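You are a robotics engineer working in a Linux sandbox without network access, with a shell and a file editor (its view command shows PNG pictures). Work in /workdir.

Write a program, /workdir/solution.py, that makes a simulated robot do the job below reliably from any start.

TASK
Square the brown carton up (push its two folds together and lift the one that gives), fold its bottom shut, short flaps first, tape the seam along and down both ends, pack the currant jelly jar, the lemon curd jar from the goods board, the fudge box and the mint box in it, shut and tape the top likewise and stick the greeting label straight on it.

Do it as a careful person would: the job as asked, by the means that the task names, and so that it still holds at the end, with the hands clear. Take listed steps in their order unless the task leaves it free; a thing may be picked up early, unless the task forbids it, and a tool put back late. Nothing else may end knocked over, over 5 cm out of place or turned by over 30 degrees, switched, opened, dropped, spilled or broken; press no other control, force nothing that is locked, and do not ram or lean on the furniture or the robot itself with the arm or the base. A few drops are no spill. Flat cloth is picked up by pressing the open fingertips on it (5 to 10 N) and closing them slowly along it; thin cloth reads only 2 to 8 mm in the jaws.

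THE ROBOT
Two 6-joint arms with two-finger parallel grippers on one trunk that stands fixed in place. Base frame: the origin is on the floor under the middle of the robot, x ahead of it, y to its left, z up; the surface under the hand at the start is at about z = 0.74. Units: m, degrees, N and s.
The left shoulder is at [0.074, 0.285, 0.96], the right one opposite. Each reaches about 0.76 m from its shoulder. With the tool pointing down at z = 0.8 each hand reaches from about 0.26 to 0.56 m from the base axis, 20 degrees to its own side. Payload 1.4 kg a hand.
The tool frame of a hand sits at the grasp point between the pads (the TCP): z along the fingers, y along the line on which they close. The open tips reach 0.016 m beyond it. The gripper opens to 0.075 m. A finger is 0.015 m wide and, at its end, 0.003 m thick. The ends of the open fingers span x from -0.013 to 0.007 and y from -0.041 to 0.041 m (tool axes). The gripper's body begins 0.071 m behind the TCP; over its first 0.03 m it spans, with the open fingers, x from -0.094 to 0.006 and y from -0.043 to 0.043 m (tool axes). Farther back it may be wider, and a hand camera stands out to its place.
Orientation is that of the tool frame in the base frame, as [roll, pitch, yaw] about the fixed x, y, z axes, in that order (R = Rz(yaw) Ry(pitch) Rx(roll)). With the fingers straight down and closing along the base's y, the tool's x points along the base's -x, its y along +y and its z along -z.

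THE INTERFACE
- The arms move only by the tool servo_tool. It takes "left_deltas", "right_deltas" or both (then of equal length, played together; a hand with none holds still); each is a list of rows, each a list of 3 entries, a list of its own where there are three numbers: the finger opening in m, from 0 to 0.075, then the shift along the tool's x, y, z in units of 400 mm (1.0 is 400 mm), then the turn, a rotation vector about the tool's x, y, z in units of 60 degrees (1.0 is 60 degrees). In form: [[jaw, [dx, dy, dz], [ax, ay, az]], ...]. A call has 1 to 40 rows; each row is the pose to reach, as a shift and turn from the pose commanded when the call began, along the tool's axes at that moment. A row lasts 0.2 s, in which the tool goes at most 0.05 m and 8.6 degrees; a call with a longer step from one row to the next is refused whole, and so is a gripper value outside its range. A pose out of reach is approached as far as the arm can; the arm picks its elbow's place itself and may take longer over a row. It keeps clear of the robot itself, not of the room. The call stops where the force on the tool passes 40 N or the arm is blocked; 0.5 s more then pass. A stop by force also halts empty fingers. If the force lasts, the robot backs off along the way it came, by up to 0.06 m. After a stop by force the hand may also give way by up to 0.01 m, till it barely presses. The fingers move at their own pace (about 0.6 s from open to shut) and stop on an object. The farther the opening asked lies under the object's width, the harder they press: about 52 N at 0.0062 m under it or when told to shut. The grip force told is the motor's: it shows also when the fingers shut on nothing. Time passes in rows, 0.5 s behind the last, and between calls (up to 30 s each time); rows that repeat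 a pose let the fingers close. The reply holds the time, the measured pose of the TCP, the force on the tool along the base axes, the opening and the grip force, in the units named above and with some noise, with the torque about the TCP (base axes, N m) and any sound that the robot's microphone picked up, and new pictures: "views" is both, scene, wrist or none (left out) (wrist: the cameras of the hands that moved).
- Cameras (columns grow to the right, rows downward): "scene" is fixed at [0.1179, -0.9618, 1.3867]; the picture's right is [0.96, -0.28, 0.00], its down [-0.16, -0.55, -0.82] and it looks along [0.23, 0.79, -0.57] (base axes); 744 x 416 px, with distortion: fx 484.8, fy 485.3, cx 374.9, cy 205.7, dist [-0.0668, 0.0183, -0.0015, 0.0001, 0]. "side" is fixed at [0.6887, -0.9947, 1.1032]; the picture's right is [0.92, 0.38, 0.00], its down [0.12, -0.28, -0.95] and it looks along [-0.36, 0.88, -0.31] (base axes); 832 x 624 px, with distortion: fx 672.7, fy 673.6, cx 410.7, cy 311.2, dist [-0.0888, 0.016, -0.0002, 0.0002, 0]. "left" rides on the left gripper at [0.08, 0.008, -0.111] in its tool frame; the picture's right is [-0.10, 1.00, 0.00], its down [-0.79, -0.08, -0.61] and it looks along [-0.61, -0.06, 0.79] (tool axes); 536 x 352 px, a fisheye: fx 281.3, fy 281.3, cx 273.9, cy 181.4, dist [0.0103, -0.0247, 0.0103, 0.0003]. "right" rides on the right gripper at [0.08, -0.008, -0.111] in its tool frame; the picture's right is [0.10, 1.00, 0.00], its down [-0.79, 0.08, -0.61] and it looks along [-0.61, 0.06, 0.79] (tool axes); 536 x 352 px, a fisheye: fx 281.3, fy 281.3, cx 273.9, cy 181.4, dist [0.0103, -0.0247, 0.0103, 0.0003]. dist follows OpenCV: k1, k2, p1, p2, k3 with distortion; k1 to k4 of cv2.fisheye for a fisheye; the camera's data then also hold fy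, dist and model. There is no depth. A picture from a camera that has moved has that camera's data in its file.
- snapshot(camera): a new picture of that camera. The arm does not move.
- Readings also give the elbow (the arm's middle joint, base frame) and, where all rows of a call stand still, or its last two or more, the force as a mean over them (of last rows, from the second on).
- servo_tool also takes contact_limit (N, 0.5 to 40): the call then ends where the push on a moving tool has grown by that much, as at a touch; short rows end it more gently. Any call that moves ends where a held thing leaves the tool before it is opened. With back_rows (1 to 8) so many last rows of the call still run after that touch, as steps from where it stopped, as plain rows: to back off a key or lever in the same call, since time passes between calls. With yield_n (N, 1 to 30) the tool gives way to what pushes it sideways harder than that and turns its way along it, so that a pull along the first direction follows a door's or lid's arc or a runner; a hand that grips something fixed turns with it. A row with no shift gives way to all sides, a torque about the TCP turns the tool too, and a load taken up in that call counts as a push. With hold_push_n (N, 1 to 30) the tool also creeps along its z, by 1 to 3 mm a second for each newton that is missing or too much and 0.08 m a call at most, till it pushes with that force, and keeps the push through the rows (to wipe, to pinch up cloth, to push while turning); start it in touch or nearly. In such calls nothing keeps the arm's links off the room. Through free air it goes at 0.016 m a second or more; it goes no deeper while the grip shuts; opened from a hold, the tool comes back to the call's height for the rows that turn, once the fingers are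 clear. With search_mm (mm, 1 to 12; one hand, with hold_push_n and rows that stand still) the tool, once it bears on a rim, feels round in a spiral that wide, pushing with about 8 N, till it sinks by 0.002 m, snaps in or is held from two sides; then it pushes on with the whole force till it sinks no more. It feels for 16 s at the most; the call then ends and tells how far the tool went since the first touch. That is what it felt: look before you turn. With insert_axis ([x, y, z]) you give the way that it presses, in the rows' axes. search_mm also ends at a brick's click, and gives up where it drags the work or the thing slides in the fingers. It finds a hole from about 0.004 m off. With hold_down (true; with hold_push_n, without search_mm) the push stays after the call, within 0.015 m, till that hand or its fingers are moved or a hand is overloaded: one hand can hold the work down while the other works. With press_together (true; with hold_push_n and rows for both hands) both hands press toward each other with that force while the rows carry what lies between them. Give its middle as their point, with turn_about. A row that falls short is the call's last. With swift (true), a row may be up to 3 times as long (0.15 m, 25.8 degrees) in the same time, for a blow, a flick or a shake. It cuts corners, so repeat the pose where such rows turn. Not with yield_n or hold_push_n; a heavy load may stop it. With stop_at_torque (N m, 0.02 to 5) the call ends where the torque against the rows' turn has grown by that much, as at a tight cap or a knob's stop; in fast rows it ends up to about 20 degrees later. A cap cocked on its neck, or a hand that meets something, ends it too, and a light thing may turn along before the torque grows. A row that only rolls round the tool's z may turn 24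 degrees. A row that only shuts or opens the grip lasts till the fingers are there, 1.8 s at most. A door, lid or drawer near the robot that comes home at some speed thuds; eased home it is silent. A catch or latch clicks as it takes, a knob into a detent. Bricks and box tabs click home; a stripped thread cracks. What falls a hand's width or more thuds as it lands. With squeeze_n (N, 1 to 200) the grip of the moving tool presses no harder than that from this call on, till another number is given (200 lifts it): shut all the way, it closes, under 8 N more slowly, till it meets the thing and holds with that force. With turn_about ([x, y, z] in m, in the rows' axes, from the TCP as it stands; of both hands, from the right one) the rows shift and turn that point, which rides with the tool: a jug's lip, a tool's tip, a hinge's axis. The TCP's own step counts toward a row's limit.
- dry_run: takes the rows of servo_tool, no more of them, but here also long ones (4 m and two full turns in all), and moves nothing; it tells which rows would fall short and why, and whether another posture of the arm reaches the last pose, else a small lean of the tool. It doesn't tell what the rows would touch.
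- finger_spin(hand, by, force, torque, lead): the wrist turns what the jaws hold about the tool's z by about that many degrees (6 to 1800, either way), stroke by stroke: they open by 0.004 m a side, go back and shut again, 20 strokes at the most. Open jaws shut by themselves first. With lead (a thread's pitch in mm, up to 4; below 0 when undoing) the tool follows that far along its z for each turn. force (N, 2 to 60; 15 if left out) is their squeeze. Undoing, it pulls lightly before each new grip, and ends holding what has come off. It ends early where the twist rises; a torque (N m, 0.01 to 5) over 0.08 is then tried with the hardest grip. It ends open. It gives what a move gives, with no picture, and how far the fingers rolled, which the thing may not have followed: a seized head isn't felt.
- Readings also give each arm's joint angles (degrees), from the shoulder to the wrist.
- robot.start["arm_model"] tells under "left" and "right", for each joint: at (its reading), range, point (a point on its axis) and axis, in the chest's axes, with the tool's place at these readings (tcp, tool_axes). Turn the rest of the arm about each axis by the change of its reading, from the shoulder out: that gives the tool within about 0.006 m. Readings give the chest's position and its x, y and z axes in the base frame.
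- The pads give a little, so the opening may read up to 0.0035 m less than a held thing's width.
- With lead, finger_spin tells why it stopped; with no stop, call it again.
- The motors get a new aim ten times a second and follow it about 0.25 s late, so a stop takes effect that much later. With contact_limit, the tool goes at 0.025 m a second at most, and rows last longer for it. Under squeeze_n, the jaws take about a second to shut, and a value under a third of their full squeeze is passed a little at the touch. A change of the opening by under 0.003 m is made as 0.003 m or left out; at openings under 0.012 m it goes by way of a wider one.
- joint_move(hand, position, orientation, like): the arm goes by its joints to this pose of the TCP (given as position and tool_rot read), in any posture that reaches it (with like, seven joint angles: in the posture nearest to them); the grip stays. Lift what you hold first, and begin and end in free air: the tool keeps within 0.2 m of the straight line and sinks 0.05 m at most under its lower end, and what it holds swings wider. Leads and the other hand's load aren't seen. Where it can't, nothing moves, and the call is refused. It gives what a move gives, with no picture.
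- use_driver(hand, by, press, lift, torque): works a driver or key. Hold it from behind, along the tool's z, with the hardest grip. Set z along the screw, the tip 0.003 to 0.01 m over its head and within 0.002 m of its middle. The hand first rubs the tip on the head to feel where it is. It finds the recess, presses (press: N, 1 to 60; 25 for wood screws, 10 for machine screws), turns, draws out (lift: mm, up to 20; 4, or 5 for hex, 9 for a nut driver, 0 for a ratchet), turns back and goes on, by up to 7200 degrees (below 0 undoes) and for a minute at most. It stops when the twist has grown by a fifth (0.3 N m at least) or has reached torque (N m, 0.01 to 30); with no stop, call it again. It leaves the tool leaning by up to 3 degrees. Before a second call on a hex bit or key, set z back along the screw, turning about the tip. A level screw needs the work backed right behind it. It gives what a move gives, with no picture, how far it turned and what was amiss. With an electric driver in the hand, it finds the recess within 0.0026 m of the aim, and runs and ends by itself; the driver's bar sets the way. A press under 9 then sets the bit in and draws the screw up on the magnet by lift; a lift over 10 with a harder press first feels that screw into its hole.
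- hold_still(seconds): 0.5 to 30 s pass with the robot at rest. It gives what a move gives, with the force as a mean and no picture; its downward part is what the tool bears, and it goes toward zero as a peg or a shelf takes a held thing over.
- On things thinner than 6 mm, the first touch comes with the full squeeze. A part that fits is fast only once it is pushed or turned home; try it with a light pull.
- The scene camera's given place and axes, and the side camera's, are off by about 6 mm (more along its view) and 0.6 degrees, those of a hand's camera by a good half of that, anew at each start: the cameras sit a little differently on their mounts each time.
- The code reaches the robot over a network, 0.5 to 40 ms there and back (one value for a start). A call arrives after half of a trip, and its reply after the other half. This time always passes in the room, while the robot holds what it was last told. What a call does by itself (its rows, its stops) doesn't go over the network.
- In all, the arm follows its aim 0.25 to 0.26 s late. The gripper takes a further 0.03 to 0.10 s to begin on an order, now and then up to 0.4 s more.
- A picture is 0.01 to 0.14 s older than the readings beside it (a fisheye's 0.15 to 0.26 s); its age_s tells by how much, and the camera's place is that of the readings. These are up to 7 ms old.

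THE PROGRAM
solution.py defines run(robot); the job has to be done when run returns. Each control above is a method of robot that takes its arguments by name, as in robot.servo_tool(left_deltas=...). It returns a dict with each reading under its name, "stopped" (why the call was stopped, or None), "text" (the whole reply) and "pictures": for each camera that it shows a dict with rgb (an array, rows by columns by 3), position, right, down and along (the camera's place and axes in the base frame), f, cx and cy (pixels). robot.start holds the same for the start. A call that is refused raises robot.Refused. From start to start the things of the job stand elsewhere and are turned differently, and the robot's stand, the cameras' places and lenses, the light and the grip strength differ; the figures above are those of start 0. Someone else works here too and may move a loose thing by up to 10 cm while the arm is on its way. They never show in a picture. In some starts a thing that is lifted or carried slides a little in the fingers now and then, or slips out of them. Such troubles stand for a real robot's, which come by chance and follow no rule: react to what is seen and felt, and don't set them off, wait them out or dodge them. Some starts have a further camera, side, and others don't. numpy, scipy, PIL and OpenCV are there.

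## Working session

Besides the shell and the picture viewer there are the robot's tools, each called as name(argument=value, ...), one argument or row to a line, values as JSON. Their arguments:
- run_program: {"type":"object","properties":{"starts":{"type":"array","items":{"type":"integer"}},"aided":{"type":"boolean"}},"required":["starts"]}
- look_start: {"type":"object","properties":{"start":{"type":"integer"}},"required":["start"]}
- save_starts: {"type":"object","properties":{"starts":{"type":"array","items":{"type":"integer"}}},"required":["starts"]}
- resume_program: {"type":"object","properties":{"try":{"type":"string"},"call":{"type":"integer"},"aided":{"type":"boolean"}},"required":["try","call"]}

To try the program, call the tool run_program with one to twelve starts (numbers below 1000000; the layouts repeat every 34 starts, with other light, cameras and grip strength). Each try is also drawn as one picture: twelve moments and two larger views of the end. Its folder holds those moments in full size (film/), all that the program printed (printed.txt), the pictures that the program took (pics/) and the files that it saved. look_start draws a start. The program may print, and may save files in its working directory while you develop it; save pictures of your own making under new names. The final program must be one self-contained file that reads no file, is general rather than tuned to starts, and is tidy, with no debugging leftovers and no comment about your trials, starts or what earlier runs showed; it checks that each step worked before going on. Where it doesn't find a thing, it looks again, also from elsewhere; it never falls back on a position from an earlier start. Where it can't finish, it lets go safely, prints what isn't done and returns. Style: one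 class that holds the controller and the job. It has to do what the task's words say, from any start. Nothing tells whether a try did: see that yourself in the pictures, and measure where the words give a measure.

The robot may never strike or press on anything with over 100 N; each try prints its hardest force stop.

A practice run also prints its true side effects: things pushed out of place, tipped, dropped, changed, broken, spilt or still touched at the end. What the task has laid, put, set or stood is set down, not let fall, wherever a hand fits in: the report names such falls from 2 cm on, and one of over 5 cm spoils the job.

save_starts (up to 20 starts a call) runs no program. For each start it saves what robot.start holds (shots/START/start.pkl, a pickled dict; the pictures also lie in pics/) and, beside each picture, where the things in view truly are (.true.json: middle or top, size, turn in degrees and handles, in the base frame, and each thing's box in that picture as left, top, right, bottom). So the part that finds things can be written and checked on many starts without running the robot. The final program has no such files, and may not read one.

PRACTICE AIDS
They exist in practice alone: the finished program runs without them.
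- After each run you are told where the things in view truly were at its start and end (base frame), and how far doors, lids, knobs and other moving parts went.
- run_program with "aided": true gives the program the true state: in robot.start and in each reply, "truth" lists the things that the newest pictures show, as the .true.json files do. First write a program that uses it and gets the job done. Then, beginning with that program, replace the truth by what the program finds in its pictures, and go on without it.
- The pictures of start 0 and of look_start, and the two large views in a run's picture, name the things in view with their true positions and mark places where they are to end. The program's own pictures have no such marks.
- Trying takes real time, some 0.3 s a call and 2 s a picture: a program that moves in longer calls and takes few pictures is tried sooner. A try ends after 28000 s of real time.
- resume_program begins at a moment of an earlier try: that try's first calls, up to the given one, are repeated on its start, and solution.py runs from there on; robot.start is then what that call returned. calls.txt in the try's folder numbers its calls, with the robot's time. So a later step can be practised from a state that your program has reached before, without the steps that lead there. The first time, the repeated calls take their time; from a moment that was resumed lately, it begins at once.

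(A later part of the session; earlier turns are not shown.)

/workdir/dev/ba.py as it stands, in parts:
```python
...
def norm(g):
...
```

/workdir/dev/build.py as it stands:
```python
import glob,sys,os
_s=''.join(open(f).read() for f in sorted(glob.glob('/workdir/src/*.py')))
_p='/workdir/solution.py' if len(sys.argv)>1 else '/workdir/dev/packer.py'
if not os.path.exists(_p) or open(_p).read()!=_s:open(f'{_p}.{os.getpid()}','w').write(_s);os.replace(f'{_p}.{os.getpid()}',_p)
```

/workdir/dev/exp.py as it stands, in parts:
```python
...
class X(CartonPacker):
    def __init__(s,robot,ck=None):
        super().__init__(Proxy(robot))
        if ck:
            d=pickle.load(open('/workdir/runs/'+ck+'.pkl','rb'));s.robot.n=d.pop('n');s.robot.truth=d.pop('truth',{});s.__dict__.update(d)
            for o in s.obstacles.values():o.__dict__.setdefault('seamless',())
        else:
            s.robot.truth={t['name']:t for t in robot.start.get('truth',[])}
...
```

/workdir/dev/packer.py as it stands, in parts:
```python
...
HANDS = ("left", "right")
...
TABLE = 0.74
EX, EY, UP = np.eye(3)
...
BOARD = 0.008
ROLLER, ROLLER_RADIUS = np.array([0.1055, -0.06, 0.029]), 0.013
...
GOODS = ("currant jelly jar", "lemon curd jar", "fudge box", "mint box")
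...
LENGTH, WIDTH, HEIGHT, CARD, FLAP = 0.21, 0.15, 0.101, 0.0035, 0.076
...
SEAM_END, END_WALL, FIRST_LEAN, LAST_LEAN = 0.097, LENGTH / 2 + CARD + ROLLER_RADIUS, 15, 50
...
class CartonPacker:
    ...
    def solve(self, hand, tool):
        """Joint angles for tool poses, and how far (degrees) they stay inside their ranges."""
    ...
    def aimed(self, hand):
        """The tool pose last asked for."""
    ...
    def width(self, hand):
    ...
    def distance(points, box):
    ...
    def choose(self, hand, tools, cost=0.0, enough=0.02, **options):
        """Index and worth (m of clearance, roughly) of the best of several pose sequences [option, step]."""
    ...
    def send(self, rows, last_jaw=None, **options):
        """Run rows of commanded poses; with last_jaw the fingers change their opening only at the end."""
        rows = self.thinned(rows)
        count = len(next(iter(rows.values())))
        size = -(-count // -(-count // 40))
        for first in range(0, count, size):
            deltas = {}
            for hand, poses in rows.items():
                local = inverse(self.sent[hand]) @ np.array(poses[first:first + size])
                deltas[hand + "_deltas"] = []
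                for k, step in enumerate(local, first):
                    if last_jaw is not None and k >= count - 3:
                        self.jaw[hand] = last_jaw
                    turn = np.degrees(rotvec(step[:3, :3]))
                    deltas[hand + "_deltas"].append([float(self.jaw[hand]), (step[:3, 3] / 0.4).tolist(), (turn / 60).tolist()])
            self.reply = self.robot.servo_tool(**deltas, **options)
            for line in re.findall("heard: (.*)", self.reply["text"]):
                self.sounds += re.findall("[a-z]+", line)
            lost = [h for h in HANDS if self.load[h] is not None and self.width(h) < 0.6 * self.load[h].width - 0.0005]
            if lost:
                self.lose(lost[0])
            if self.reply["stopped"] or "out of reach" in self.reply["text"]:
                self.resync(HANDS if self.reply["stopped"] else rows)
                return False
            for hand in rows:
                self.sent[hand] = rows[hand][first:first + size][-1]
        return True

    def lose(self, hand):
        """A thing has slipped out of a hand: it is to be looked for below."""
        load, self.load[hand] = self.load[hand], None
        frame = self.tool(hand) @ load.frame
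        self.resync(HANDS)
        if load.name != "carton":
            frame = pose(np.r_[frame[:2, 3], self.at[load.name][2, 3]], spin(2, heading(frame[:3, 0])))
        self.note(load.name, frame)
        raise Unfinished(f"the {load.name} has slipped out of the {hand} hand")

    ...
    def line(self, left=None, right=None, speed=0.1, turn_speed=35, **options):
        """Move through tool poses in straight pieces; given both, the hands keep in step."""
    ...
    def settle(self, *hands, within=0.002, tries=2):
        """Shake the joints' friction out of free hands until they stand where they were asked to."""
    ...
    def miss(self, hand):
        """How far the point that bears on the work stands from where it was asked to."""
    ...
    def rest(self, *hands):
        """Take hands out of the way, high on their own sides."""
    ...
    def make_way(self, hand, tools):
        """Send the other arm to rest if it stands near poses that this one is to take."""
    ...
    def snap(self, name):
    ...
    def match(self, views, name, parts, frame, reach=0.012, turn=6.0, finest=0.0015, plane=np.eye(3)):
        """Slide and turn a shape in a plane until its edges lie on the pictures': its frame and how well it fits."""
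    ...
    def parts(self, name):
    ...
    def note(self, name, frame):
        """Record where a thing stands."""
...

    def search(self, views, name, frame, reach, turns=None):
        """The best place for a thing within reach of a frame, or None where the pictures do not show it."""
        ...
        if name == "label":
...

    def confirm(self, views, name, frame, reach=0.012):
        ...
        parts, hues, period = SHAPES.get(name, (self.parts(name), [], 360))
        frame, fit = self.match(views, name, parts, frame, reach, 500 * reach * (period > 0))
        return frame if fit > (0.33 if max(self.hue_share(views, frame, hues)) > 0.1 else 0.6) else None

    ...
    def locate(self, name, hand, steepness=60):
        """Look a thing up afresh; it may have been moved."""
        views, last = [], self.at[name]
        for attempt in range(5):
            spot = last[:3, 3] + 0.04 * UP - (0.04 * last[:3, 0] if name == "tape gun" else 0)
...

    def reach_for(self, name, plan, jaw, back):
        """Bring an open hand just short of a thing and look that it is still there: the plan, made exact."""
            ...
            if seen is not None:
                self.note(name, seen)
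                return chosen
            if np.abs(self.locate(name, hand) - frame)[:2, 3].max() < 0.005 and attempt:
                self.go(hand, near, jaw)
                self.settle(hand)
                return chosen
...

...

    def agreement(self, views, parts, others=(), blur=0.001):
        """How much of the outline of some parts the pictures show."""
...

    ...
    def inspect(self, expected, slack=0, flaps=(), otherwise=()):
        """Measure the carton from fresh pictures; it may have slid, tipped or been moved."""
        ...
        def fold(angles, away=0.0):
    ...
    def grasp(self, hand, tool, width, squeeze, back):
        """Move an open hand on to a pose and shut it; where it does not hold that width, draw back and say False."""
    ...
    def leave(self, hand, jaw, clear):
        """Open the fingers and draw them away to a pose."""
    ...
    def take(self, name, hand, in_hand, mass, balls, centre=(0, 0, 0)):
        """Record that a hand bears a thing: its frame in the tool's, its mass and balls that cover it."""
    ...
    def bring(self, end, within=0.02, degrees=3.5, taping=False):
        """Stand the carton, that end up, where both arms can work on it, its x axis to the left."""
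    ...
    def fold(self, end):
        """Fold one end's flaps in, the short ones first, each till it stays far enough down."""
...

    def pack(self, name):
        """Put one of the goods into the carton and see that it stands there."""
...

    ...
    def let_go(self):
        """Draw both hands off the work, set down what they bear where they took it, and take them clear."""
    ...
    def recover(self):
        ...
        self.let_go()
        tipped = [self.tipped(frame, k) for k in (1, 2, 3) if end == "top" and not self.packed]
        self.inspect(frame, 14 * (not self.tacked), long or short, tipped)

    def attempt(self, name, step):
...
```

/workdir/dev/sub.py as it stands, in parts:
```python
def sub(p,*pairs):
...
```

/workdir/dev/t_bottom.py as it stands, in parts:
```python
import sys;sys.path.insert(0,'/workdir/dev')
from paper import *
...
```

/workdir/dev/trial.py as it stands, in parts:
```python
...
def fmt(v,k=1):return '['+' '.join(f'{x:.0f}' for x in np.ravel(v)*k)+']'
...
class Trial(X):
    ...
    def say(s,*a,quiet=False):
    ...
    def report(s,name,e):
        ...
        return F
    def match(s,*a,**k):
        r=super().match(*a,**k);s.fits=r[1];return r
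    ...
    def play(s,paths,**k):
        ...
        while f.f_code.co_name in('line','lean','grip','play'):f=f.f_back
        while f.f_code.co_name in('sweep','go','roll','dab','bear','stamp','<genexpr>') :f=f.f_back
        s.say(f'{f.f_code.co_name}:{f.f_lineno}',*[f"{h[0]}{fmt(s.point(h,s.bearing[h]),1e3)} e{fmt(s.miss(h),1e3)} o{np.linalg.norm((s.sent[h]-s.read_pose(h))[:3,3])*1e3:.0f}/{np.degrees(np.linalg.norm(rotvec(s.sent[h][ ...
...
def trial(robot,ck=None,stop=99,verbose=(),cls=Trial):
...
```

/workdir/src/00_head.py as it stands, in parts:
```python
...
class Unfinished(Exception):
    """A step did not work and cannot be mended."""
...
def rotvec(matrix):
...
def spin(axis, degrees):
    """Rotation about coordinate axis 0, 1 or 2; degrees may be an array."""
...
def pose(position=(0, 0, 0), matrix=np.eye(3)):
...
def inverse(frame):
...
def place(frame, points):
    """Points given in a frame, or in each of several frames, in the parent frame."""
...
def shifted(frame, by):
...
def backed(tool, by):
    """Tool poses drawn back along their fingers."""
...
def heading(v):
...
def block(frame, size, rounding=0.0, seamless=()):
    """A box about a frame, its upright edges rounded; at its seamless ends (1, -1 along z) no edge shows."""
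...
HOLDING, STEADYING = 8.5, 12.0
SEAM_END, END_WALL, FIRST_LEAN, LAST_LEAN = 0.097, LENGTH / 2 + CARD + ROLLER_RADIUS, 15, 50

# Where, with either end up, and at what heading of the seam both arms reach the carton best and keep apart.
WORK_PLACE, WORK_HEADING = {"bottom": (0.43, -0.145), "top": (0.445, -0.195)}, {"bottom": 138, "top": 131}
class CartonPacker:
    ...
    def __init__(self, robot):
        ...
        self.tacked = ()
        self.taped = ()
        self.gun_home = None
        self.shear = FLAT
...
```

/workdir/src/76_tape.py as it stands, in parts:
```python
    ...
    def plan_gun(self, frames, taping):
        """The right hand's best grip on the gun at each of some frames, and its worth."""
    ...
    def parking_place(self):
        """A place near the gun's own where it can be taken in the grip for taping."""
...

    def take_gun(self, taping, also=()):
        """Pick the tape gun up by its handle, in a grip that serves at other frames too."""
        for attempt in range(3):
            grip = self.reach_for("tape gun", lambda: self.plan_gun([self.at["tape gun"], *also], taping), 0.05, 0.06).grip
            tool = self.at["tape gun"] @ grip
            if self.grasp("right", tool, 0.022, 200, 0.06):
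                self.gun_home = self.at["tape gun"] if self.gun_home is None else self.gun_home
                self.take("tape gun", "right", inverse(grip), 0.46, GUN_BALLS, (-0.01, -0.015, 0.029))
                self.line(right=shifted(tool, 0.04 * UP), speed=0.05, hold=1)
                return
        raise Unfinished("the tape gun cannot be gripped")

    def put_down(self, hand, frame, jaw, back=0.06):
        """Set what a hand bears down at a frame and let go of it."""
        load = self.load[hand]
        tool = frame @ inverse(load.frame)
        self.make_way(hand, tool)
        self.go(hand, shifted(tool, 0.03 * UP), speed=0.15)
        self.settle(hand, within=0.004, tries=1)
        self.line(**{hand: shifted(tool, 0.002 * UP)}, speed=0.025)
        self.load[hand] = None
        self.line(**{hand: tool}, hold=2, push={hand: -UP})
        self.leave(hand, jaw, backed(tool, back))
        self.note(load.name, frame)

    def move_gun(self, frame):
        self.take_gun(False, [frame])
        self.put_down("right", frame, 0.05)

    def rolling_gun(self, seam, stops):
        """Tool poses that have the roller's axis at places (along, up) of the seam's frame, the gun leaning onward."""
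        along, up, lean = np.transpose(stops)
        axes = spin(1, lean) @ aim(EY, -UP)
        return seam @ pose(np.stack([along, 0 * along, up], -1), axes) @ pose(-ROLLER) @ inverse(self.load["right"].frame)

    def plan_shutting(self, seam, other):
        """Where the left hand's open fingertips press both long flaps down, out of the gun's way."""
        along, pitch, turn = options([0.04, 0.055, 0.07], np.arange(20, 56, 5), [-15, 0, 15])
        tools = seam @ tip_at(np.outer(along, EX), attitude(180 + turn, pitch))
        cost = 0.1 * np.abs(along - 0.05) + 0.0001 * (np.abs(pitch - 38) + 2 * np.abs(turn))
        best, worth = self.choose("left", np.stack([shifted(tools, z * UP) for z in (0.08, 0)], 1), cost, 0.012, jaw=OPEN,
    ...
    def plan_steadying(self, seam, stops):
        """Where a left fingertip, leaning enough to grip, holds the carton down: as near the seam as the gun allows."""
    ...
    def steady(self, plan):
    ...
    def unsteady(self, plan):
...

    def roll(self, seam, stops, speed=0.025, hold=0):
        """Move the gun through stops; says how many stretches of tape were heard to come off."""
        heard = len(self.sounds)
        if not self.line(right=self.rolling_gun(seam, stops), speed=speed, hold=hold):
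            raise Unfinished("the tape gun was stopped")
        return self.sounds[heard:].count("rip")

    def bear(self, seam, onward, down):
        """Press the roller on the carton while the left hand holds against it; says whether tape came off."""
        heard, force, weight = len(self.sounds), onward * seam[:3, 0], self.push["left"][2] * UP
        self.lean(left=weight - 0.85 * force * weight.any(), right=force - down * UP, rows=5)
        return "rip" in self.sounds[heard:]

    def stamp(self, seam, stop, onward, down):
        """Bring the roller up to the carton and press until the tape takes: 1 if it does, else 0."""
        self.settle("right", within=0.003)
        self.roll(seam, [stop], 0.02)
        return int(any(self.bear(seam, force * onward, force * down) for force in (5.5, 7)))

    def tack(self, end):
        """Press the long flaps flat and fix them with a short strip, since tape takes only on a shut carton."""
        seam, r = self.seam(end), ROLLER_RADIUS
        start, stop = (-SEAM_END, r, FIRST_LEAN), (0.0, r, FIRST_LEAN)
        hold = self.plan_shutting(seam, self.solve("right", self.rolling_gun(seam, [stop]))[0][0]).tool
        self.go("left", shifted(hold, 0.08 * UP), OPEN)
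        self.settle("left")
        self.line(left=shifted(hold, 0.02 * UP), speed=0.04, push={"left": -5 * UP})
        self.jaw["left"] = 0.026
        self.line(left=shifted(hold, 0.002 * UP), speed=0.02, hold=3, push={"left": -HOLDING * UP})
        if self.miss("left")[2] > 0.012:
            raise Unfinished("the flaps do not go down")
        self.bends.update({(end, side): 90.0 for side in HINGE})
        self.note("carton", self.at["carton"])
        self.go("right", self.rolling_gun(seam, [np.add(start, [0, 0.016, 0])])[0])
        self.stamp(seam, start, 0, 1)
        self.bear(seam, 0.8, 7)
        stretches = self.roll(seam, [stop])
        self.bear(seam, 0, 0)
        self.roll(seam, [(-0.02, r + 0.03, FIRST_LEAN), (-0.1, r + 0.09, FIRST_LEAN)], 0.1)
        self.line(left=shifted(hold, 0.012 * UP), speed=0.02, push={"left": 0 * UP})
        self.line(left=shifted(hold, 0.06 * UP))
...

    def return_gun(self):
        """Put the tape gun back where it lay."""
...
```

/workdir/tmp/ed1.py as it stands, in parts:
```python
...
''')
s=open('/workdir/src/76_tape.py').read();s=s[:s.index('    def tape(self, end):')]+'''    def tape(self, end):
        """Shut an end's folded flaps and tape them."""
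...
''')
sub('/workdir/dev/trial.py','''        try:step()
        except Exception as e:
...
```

```bash
cd /workdir && cp -r src tmp/src_082
cat src/78_turn.py; sed -n 1,30p src/30_cam.py; sed -n 59,86p src/30_cam.py; cat dev/sub.py
```

```text
    # ------------------------------------------------------------------ moving the taped carton

    def plan_pinch(self, middles, alongs, half=0.11):
        """Fingertip poses on two opposite walls, leaning enough to grip, that follow a way of the point between them."""
        plan = SimpleNamespace(worth=np.inf, tools={}, middles=middles, alongs=alongs)
        turn, roll, lean = options(np.arange(-90, 91, 7.5), [1, -1], np.radians([48, 53]))
        bulk = block(pose(np.mean(middles, 0), aim(UP, alongs[len(alongs) // 2])), [2 * half - 0.004, 0.3, 0.26])
        for hand in HANDS:
            inward = SIDE[hand] * np.array(alongs)
            down = spin(0, turn) @ -UP
            axes = aim(np.outer(np.cos(lean), EX) + np.sin(lean)[:, None] * down, roll[:, None] * np.cross(down, EX))
            tools = tip_at(middles - half * inward, aim(UP, inward) @ axes[:, None])
            tools = np.concatenate([shifted(tools[:, :1], -0.018 * inward[0]), tools, shifted(tools[:, -1:], -0.018 * inward[-1])], 1)
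            best, worth = self.choose(hand, tools, 0.00002 * np.abs(turn) + 0.02 * lean, 0.01, jaw=0, skip=FINGERTIPS,
                                      ignore=("carton",) + self.packed, other=False, extra=[bulk])
            plan.tools[hand], plan.worth = tools[best], min(plan.worth, worth)
        return plan

    def pinch(self, plan):
        """Press a fingertip on each of two walls and move the carton by them."""
        tools, middles, alongs = self.feasible(plan, "hold the carton by its walls").tools, plan.middles, plan.alongs
        self.make_way("left", tools["left"])
        for hand in HANDS:
            self.go(hand, tools[hand][0], 0)
        self.settle(*HANDS)
        self.line(*(tools[h][1] for h in HANDS), speed=0.02)
        self.lean(**{h: 7 * SIDE[h] * alongs[0] for h in HANDS})
        for k in range(1, len(middles)):
            lift = 0.5 * UP * (middles[k][2] > middles[k - 1][2] - 0.001)
            friction = {h: 0.3 * len(self.packed) * unit((tools[h][k + 1] - tools[h][k])[:3, 3] + 1e-9) for h in HANDS}
            self.line(*(tools[h][k + 1] for h in HANDS), speed=0.04,
                      push={h: 7 * SIDE[h] * alongs[k] + lift + friction[h] for h in HANDS})
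        self.lean(left=0 * UP, right=0 * UP)
        self.line(*(tools[h][-1] for h in HANDS), speed=0.04)

    def shove(self, target):
        """Slide the standing carton toward a frame, turning it by 30 degrees at most."""
        frame = self.at["carton"]
        turn = np.clip(wrap(heading(target[:3, 0]) - heading(frame[:3, 0]), 180), -30, 30)
        goal = pose(np.r_[target[:2, 3], frame[2, 3]], spin(2, turn) @ frame[:3, :3])
        plans = []
        for share, (axis, half) in itertools.product((1, 0.7, 0.4), ((0, 0.11), (1, 0.08))):
            if abs(frame[2, axis]) < 0.2:
                way = np.array([blend(frame, goal, t * share) for t in (0, 0.5, 1)])
                along = unit(way[:, :3, axis] * np.sign(frame[1, axis]) * [1, 1, 0])
                plan = self.plan_pinch(way[:, :3, 3] - 0.02 * abs(frame[2, 2]) * UP, along, half)
                plans.append((min(plan.worth, 0.002) + 0.015 * share - 0.001 * axis, plan, way[-1]))
        _, plan, goal = max(plans, key=lambda entry: entry[0])
        self.pinch(plan)
        self.inspect(goal)

    @staticmethod
    def tipped(frame, quarters):
        """The frame of the carton with a shut bottom after quarter turns about its seam."""
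        axes = frame[:3, :3] @ spin(0, 90 * quarters)
        return pose(np.r_[frame[:2, 3], TABLE + (0.127, WIDTH / 2 + CARD, SHUT)[round(axes[2, 2]) + 1]], axes)

    def turn_over(self):
        """Stand the carton on its bottom: lifted by its ends off the middle, it tips over one edge and then the next."""
        for attempt in range(7):
            frame, home = self.at["carton"], self.work_places("top")[0][0]
            if frame[2, 2] > 0.9:
                return self.bring("top")
            along = unit(frame[:3, 0] * np.sign(frame[1, 0]) * [1, 1, 0])
            if frame[2, 2] < -0.9:
                onward, pivot, edge, carry = np.cross(along, UP), (-0.052, -0.008), (0.0785, -0.127), 0.08
            else:
                onward, pivot, edge, carry = -frame[:3, 2], (-0.038, -0.022), (SHUT, -0.0785), 0.045
            arm = np.subtract(edge, pivot)
            start = frame[:3, 3] + pivot[0] * onward + pivot[1] * UP
            high, low = TABLE + np.hypot(*arm) + 0.01, TABLE + arm[0]
            way = [(0, start[2]), ((carry - 0.05) / 2, high), (carry - 0.05, high), (carry, (high + low) / 2), (carry, low - 0.002)]
            plan = self.plan_pinch(np.array([np.r_[start[:2] + ahead * onward[:2], z] for ahead, z in way]), [along] * len(way))
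            if plan.worth < 0.003 or np.linalg.norm((frame - home)[:2, 3]) > 0.08:
                self.shove(pose(home[:3, 3], spin(2, 112)))
                continue
            self.pinch(plan)
            quarter = round(np.cross(UP, onward) @ frame[:3, 0])
            frame = shifted(frame, (carry + pivot[0] - pivot[1]) * onward)
            self.inspect(self.tipped(frame, quarter), otherwise=[self.tipped(frame, k * quarter) for k in (0, 2, 3)])
        raise Unfinished("the carton does not turn over")
    # ------------------------------------------------------------------ cameras

    def view(self, name, picture):
        """A picture with its lens and its true pose as far as that is known."""
        axes = np.array([picture["right"], picture["down"], picture["along"]]).T
        given = pose(picture["position"], Rotation.from_matrix(axes).as_matrix())
        view = SimpleNamespace(
            name=name, rgb=picture["rgb"], mask=None, fields={}, fisheye=picture.get("model") == "fisheye",
            focal=np.array([picture["f"], picture.get("fy", picture["f"])]),
            centre=np.array([picture["cx"], picture["cy"]]), lens=np.array(picture.get("dist", [0] * 5), float),
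            read={h: self.joints(h) - self.offset[h] for h in HANDS}, jaw={h: self.width(h) for h in HANDS})
        if name in HANDS:
            self.mount.setdefault(name, inverse(self.read_pose(name)) @ given)
        else:
            self.fixed.setdefault(name, given)
        return self.located(view)

    def located(self, view):
        name = view.name
        if name in HANDS:
            view.frame = self.forward(name, view.read[name] + self.offset[name]) @ self.mount[name]
        else:
            view.frame = self.fixed[name]
        return view

    def snap(self, name):
        return self.view(name, self.robot.snapshot(camera=name)["pictures"][name])

    @staticmethod
    def project(view, points):
    def unhidden(self, view):
        """Mask of the pixels that show neither the robot's arms nor the lens's dark corners."""
        mask = np.ones(view.rgb.shape[:2], np.uint8)
        for hand in HANDS:
            load, self.load[hand] = self.load[hand], None
            centres, radii = self.arm_balls(hand, view.read[hand] + self.offset[hand], view.jaw[hand])
            self.load[hand] = load
            away = centres - view.frame[:3, 3]
            far = np.linalg.norm(away, axis=1)
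            seen = (away @ view.frame[:3, 2] > 0.25 * far) & (far > 0.075)
            grow = 0.004 if hand == view.name else 0.012
            for (u, v), r in zip(self.project(view, centres[seen]), (1.25 * radii[seen] + grow) / far[seen]):
                cv2.circle(mask, (int(u), int(v)), int(r * view.focal[0]), 0, -1)
        if view.fisheye:
            v, u = np.indices(mask.shape)
            mask[np.hypot(u - view.centre[0], v - view.centre[1]) > 1.03 * view.focal[0]] = 0
        return mask

    def resample(self, view, points, image=None):
        """The picture's values at a grid of base-frame points, and where these are in plain view."""
        if view.mask is None:
            view.mask = self.unhidden(view)
        uv = self.project(view, points).astype(np.float32)
        ahead = (points - view.frame[:3, 3]) @ view.frame[:3, 2] > 0.01
        values = cv2.remap(view.rgb if image is None else image, uv[..., 0], uv[..., 1], cv2.INTER_LINEAR,
                           borderMode=cv2.BORDER_REPLICATE)
        return values, (cv2.remap(view.mask, uv[..., 0], uv[..., 1], cv2.INTER_NEAREST) > 0) & ahead

def sub(p,*pairs):
    p=p if '/' in p else __import__('glob').glob(f'/workdir/src/{p}*')[0];s=open(p).read()
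    for a,b in zip(pairs[::2],pairs[1::2]):
        assert s.count(a)==1,(p,s.count(a),a);s=s.replace(a,b)
    open(p,'w').write(s)
```

```bash
cd /workdir && python3 - <<'E'
import sys;sys.path.insert(0,'/workdir/dev')
from sub import sub
s=open('src/76_tape.py').read()
a=s.index('    def take_gun(');b=s.index('    def move_gun(')
s=s[:a]+'''    def take_gun(self, taping, also=()):
        """Pick the tape gun up by its handle, in a grip that serves at other frames too."""
        for attempt in range(3):
            grip = self.reach_for("tape gun", lambda: self.plan_gun([self.at["tape gun"], *also], taping), 0.05, 0.06).grip
            tool = self.at["tape gun"] @ grip
            if self.grasp("right", tool, 0.022, 200, 0.06):
                self.gun_home = self.at["tape gun"] if self.gun_home is None else self.gun_home
                self.hold_gun(inverse(grip))
                self.line(right=[shifted(tool, 0.02 * UP), self.over("right", tool, 0.14 if taping else 0.04)], speed=0.06)
                return
        raise Unfinished("the tape gun cannot be gripped")

    def hold_gun(self, in_hand):
        self.take("tape gun", "right", in_hand, 0.46, GUN_BALLS, (-0.01, -0.015, 0.029))

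    def gauge_gun(self):
        """See how the gun lies in the fingers, for it may slide between them."""
        tool = self.tool("right")
        frame, fit = self.match([self.snap("right")], "tape gun", self.parts("tape gun"), tool @ self.load["right"].frame,
                                0.015, 6, plane=tool[:3, [2, 0, 1]])
        if fit > SURE:
            self.hold_gun(inverse(tool) @ frame)
        self.bearing["right"] = place(self.load["right"].frame, ROLLER)

    def over(self, hand, tool, height):
        """The pose straight over another that is as near to a height as the arm allows."""
        heights = np.linspace(height, 0.03, 6)
        tools = pose(tool[:3, 3] + np.outer(heights, UP), tool[:3, :3])
        return tools[self.choose(hand, tools[:, None], -0.1 * heights, 0.01, other=False)[0]]

    def put_down(self, hand, frame, jaw, back=0.06):
        """Set what a hand bears straight down at a frame and let go of it."""
        load = self.load[hand]
        tool = frame @ inverse(load.frame)
        self.make_way(hand, tool)
        self.go(hand, self.over(hand, tool, np.clip((self.aimed(hand) - tool)[2, 3], 0.03, 0.14)), speed=0.15)
        self.line(**{hand: shifted(tool, 0.03 * UP)}, speed=0.08)
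        self.settle(hand, within=0.004, tries=1)
        self.line(**{hand: shifted(tool, 0.002 * UP)}, speed=0.025)
        self.load[hand] = None
        self.line(**{hand: tool}, hold=2, push={hand: -UP})
        self.leave(hand, jaw, backed(tool, back))
        self.note(load.name, frame)

'''+s[b:]
a=s.index('    def roll(');b=s.index('    def return_gun(')
s=s[:a]+'''    def roll(self, seam, stops, speed=0.025, hold=0):
        """Move the gun through stops; says what was heard."""
        heard = len(self.sounds)
        if not self.line(right=self.rolling_gun(seam, stops), speed=speed, hold=hold):
            raise Unfinished("the tape gun was stopped")
        return self.sounds[heard:]

    def hover(self, seam, stop):
        """Bring the gun to a stop in free air, and make sure where its roller is."""
        self.go("right", self.rolling_gun(seam, [stop])[0])
        self.gauge_gun()
        self.roll(seam, [stop], 0.04)
        self.settle("right", within=0.003)

    def bear(self, seam, onward=0, down=0):
        """Press the roller on the carton while the left hand holds against it; with no force given, ease off."""
        force, weight = onward * seam[:3, 0], self.push["left"][2] * UP
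        self.lean(left=weight - 0.85 * force * weight.any(), right=force - down * UP, rows=5)
        if (onward or down) and np.linalg.norm(self.miss("right")) > 0.016:
            self.bear(seam)
            raise Unfinished("the carton gives way under the roller")

    def stamp(self, seam, stop, onward, down):
        """Bring the roller up to the carton and press ever harder until the tape is heard to take; says whether it did."""
        heard = len(self.sounds)
        self.roll(seam, [stop], 0.02)
        for force in (4, 5.5, 7):
            self.bear(seam, force * onward, force * down)
            if "rip" in self.sounds[heard:]:
                return True
        self.bear(seam)
        return False

    def tape_along(self, seam, stops):
        """Set the roller on the near end of the seam and roll it through stops; says what was heard on the way."""
        if not self.stamp(seam, (-SEAM_END, ROLLER_RADIUS, FIRST_LEAN), 0, 1):
            raise Unfinished("the tape does not take on the seam")
        self.bear(seam, 0.8, 7)
        heard = self.roll(seam, stops, hold=1)
        self.bear(seam)
        return heard

    def tape_wall(self, seam, onward, lean, depths):
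        """Press the tape on an end wall at one depth after another: the seam's frame as felt, and the stretches laid."""
        stretches = 0
        for k, depth in enumerate(depths):
            if k:
                self.bear(seam)
            if any(self.stamp(seam, (-onward * END_WALL, depth + more * onward, lean), onward, 0) for more in (0, 0.004)):
                stretches += 1
                seam = shifted(seam, np.clip(self.miss("right") @ seam[:3, 0] - 0.002 * onward, -0.005, 0.005) * seam[:3, 0])
        return seam, stretches

    def tack(self, end):
        """Press the long flaps flat and fix them with a short strip, since tape takes only on a shut carton."""
        seam, r = self.seam(end), ROLLER_RADIUS
        stop = (0.0, r, FIRST_LEAN)
        hold = self.plan_shutting(seam, self.solve("right", self.rolling_gun(seam, [stop]))[0][0]).tool
        self.go("left", shifted(hold, 0.08 * UP), OPEN)
        self.settle("left")
        self.line(left=shifted(hold, 0.02 * UP), speed=0.04, push={"left": -5 * UP})
        self.jaw["left"] = 0.026
        self.line(left=shifted(hold, 0.002 * UP), speed=0.02, hold=3, push={"left": -HOLDING * UP})
        if abs(self.miss("left")[2]) > 0.012:
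            raise Unfinished("the flaps do not go down")
        self.bends.update({(end, side): 90.0 for side in HINGE})
        self.note("carton", self.at["carton"])
        self.hover(seam, (-SEAM_END, r + 0.022, FIRST_LEAN))
        heard = self.tape_along(seam, [stop])
        self.roll(seam, [(-0.02, r + 0.03, FIRST_LEAN), (-0.1, r + 0.09, FIRST_LEAN)], 0.1)
        self.line(left=shifted(hold, 0.012 * UP), speed=0.02, push={"left": 0 * UP})
        self.line(left=shifted(hold, 0.06 * UP))
        if heard.count("rip") < 2:
            raise Unfinished(f"the tape does not take on the {end}")
        self.tacked += (end,)

    def lay_tape(self, end):
        """Run the gun up one end wall, along the seam and down the other, and cut."""
        seam, r, wall, first, last = self.seam(end), ROLLER_RADIUS, END_WALL, FIRST_LEAN, LAST_LEAN
        (high, _, deep), heard = TAIL, len(self.sounds)
        at_first = self.plan_steadying(seam, [(-wall, deep, first), (-wall, high, first)])
        at_last = self.plan_steadying(seam, [(wall + 0.012, high, last), (wall, deep, last), (wall, deep, 34)])
        self.hover(seam, (-wall - 0.022, deep, first))
        self.go("left", at_first.aside, 0)
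        self.steady(at_first)
        seam, rising = self.tape_wall(seam, 1, first, TAIL[::-1])
        self.bear(seam)
        self.unsteady(at_first)
        self.go("left", at_last.aside)
        self.roll(seam, [(-wall - 0.006, high, first), (-wall - 0.002, r + 0.004, first), (-SEAM_END, r + 0.012, first)], 0.04)
        self.settle("right", within=0.003)
        self.tape_along(seam, [(-0.02, r, first + 5), (0.04, r, 35), (SEAM_END, r, last - 4)])
        self.roll(seam, [(SEAM_END + 0.005, r + 0.005, last), (wall + 0.012, r, last), (wall + 0.012, high, last)], 0.04)
        self.steady(at_last)
        self.settle("right", within=0.003)
        seam, sinking = self.tape_wall(seam, -1, last, TAIL)
        laid = self.sounds[heard:]
        for lean in (40, 34, 28, 22):
            if ("snap" in self.roll(seam, [(wall + 0.0003 * (42 - lean), deep, lean)], 0.02, 1)
                    or np.linalg.norm(self.miss("right")) > 0.012):
                break
        self.bear(seam)
        self.unsteady(at_last)
        self.roll(seam, [(wall + 0.025, deep, 35), (wall + 0.025, 0.04, 35)], 0.06)
        if min(rising, sinking) < 2 or "snap" in laid[laid.index("rip"):]:
            raise Unfinished(f"the tape on the {end} is not whole")
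        self.strips += (end,)
        if min(rising, sinking) < len(TAIL) and self.strips.count(end) < 2:
            raise Unfinished(f"the tape on the {end} is short")
        self.taped += (end,)

    def tape(self, end):
        """Shut an end's folded flaps and tape them."""
        if end in self.taped:
            return
        if end not in self.tacked:
            self.fold(end)
        self.bring(end, 0.03, taping=True)
        self.rest("left")
        if self.gun_home is None or self.plan_gun([self.at["tape gun"]], True).worth < 0.002:
            self.move_gun(self.parking_place())
        self.take_gun(True)
        if end not in self.tacked:
            self.tack(end)
        self.lay_tape(end)
        self.rest("left")
        self.gauge_gun()
        self.put_down("right", self.at["tape gun"], 0.05)
        self.inspect(self.at["carton"])

'''+s[b:]
open('src/76_tape.py','w').write(s)
sub('00_','''        self.taped = ()
''','''        self.strips = ()
        self.taped = ()
        self.fallen = None
''','''FIRST_LEAN, LAST_LEAN = 0.097, LENGTH / 2 + CARD + ROLLER_RADIUS, 15, 50
''','''FIRST_LEAN, LAST_LEAN = 0.097, LENGTH / 2 + CARD + ROLLER_RADIUS, 15, 50
TAIL = (-0.012, -0.031, -0.048)
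''')
sub('20_','''        if load.name != "carton":
            frame = pose(np.r_[frame[:2, 3], self.at[load.name][2, 3]], spin(2, heading(frame[:3, 0])))
        self.note(load.name, frame)
''','''        if load.name == "carton":
            frame = self.resting(frame)[0]
        else:
            inside = self.distance(frame[:3, 3], block(self.at["carton"], [LENGTH, WIDTH, 1])) < 0 and load.name in GOODS
            level = TABLE + 2 * CARD if inside else self.at[load.name][2, 3]
            frame = pose(np.r_[frame[:2, 3], level], spin(2, heading(frame[:3, 0])))
        self.fallen = load.name, hand
        self.note(load.name, frame)
''')
sub('60_','''    def agreement(''','''    def resting(self, frame):
        """The frames in which the open carton may come to rest when it falls from a frame, the nearest first."""
        frames = []
        for axis, sign in sorted(itertools.product(range(3), (1, -1)), key=lambda up: -up[1] * frame[2, up[0]])[:3]:
            turn = Rotation.align_vectors([UP], [sign * frame[:3, axis]])[0].as_matrix()
            height = (LENGTH / 2 + CARD, WIDTH / 2 + CARD, 0.127)[axis]
            frames.append(pose(np.r_[frame[:2, 3], TABLE + height], turn @ frame[:3, :3]))
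        return frames

    def agreement(''')
sub('90_','''        tipped = [self.tipped(frame, k) for k in (1, 2, 3) if end == "top" and not self.packed]
        self.inspect(frame, 14 * (not self.tacked), long or short, tipped)
''','''        name, hand = self.fallen or (None, None)
        tipped = [self.tipped(frame, k) for k in (1, 2, 3) if not self.packed and (end == "top" or not self.tacked)]
        self.inspect(frame, 14 * (not self.tacked), long or short, tipped)
        if name in SHAPES:
            self.locate(name, hand, 80 if name in GOODS else 60)
            self.packed += (name,) * self.is_inside(name)
        self.fallen = None
''','range(5):','range(10):')
sub('80_','''    def pack(self, name):''','''    def is_inside(self, name):
        return name in GOODS and bool(self.distance(self.at[name][:3, 3], block(self.at["carton"], [LENGTH, WIDTH, HEIGHT])) < 0)

    def pack(self, name):''')
sub('55_','''        frame, fit = self.match(views, name, parts, frame, reach, 500 * reach * (period > 0))
''','''        frame, fit = max((self.match(views, name, parts, frame, far, 500 * far * (period > 0)) for far in (reach, 2.5 * reach)),
                         key=lambda found: found[1])
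''','''                self.note(name, seen)
                return chosen
''','''                self.note(name, seen)
                if np.abs(seen - frame)[:2, 3].max() > 0.005:
                    self.line(**{hand: backed(seen @ chosen.grip, back)}, speed=0.06)
                return chosen
''')
E
grep -n "resting" src/*.py
```

```text
src/20_move.py:67:            frame = self.resting(frame)[0]
src/60_see.py:35:    def resting(self, frame):
```

```bash
cd /workdir && python3 - <<'E'
import sys;sys.path.insert(0,'/workdir/dev')
from sub import sub
sub('20_','''            frame = self.resting(frame)[0]
        else:
            inside = self.distance(frame[:3, 3], block(self.at["carton"], [LENGTH, WIDTH, 1])) < 0 and load.name in GOODS
            level = TABLE + 2 * CARD if inside else self.at[load.name][2, 3]
            frame = pose(np.r_[frame[:2, 3], level], spin(2, heading(frame[:3, 0])))
''','''            frame = self.resting(frame)
        else:
            raised = load.name in GOODS and (self.is_over(frame, "goods board") or self.is_over(frame, "carton"))
            frame = pose(np.r_[frame[:2, 3], TABLE + BOARD * raised], spin(2, heading(frame[:3, 0])))
''','''            lost = [h for h in HANDS if self.load[h] is not None and self.width(h) < 0.6 * self.load[h].width - 0.0005]
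            if lost:
                self.lose(lost[0])
''','''            for hand in (h for h in HANDS if self.load[h] is not None):
                if (self.width(hand) < 0.6 * self.load[hand].width - 0.0005
                        or f"({hand} hand): the held thing left" in str(self.reply["stopped"])):
                    self.lose(hand)
''')
s=open('src/60_see.py').read();a=s.index('    def resting(');b=s.index('    def agreement(')
s=s[:a]+'''    @staticmethod
    def resting(frame):
        """The frame in which the open carton comes to rest when it falls from a frame."""
        axis = np.abs(frame[2, :3]).argmax()
        turn = Rotation.align_vectors([UP], [np.sign(frame[2, axis]) * frame[:3, axis]])[0].as_matrix()
        return pose(np.r_[frame[:2, 3], TABLE + (LENGTH / 2 + CARD, WIDTH / 2 + CARD, 0.127)[axis]], turn @ frame[:3, :3])

'''+s[b:];open('src/60_see.py','w').write(s)
sub('80_','''    def is_inside(self, name):
        return name in GOODS and bool(self.distance(self.at[name][:3, 3], block(self.at["carton"], [LENGTH, WIDTH, HEIGHT])) < 0)

''','')
sub('55_','''    def search(''','''    def is_over(self, frame, name):
        """Whether a frame stands over the goods board, or over the upright carton."""
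        size = [LENGTH, WIDTH, 1] if name == "carton" else [0.18, 0.18, 1]
        return bool(self.distance(frame[:3, 3], block(self.at[name], size)) < 0)

    def search(''')
sub('90_','if not self.packed and (end == "top" or not self.tacked)]','if name == "carton" or end == "top" and not self.packed]',
 '''            self.locate(name, hand, 80 if name in GOODS else 60)
            self.packed += (name,) * self.is_inside(name)
''','''            if self.is_over(self.locate(name, hand, 80 if name in GOODS else 60), "carton") and name in GOODS:
                self.packed += (name,)
''')
sub('/workdir/dev/trial.py','''    def match(s,*a,**k):''','''    def gauge_gun(s):
        A=s.load['right'].frame;s.seen={};V=[];snap=s.snap;s.snap=lambda n:V.append(snap(n)) or V[-1]
        try:super().gauge_gun()
        finally:del s.snap
        D=inverse(A)@s.load['right'].frame;t=s.seen.get('red tape gun');W=s.tool('right')@s.load['right'].frame;e=''
        if t:e=f"truth centre{fmt(place(inverse(W),t['centre'])-[-.0333,-.007,.029],1e3)} handle{fmt(place(inverse(W),t['handles'][0]),1e3)}"
        big=np.abs(place(D,ROLLER)-ROLLER).max()>.003
        s.say('gauge',f'fit {s.fits:.2f} hub',fmt(place(D,.029*UP)-.029*UP,1e3),f'turn {np.degrees(rotvec(D[:3,:3]))[1]:.1f} roller',fmt(place(D,ROLLER)-ROLLER,1e3),e,quiet=not big and s.fits>.5 and 'gauge' not in s.verbose)
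        V[0].fields={};pickle.dump(dict(V=V[0],tool=s.tool('right'),A=A,got=s.load['right'].frame,t=t),open(f'gauge{s.robot.n}.pkl','wb'))
    def match(s,*a,**k):''',"in('sweep','go','roll','dab','bear','stamp','<genexpr>')","in('sweep','go','roll','dab','bear','stamp','<genexpr>','hover')")
sub('/workdir/dev/exp.py',"s.__dict__.update(d)\n","s.__dict__.update(d)\n")
E
cat > solution.py <<'E'
import sys;sys.path.insert(0,'/workdir/dev')
from trial import *
def run(robot):
    b=trial(robot,stop=0,verbose=('gauge',))
    seam=pose([.43,-.16,.92],spin(2,136))
    def cycle():
        if b.gun_home is None or b.plan_gun([b.at["tape gun"]], True).worth < 0.002:
            b.move_gun(b.parking_place())
        grasp=b.grasp
        hold=b.hold_gun
        def first(F):
            del b.hold_gun;hold(F);b.say('on table');b.gauge_gun()
        b.hold_gun=first
        try:b.take_gun(True)
        finally:b.__dict__.pop('hold_gun',None)
        b.gauge_gun()
        b.hover(seam,(-SEAM_END,.035,15))
        b.hover(seam,(SEAM_END,.035,46))
        b.put_down('right',b.at['tape gun'],.05)
    while b.reply['time']<300:
        try:cycle()
        except Unfinished as e:
            b.report('cycle',e);F=b.at['tape gun'];b.let_go();G=b.locate('tape gun','right');b.say('fell at',fmt(F[:2,3],1e3),'lies',fmt(G[:2,3],1e3))
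E
python3 dev/build.py; cd dev; timeout 500 python3 onpaper.py 2 2>&1 | tail -8
```

```text
2 [ 0.42 -0.19] | squa8 (route 4s rest:659) | carrR10 | creaR9 creaR6 hold8 long12 long12 | gunR12 gunR12 shut11 FAILED AttributeError("'NoneType' object has no attribute 'frame'") ['<lambda>:2269', 'tape:1989', 'tack:1933', 'hover:1876', 'gauge_gun:1800', 'match:1006', 'sighted:976', 'project:700'] 261s/19s
```

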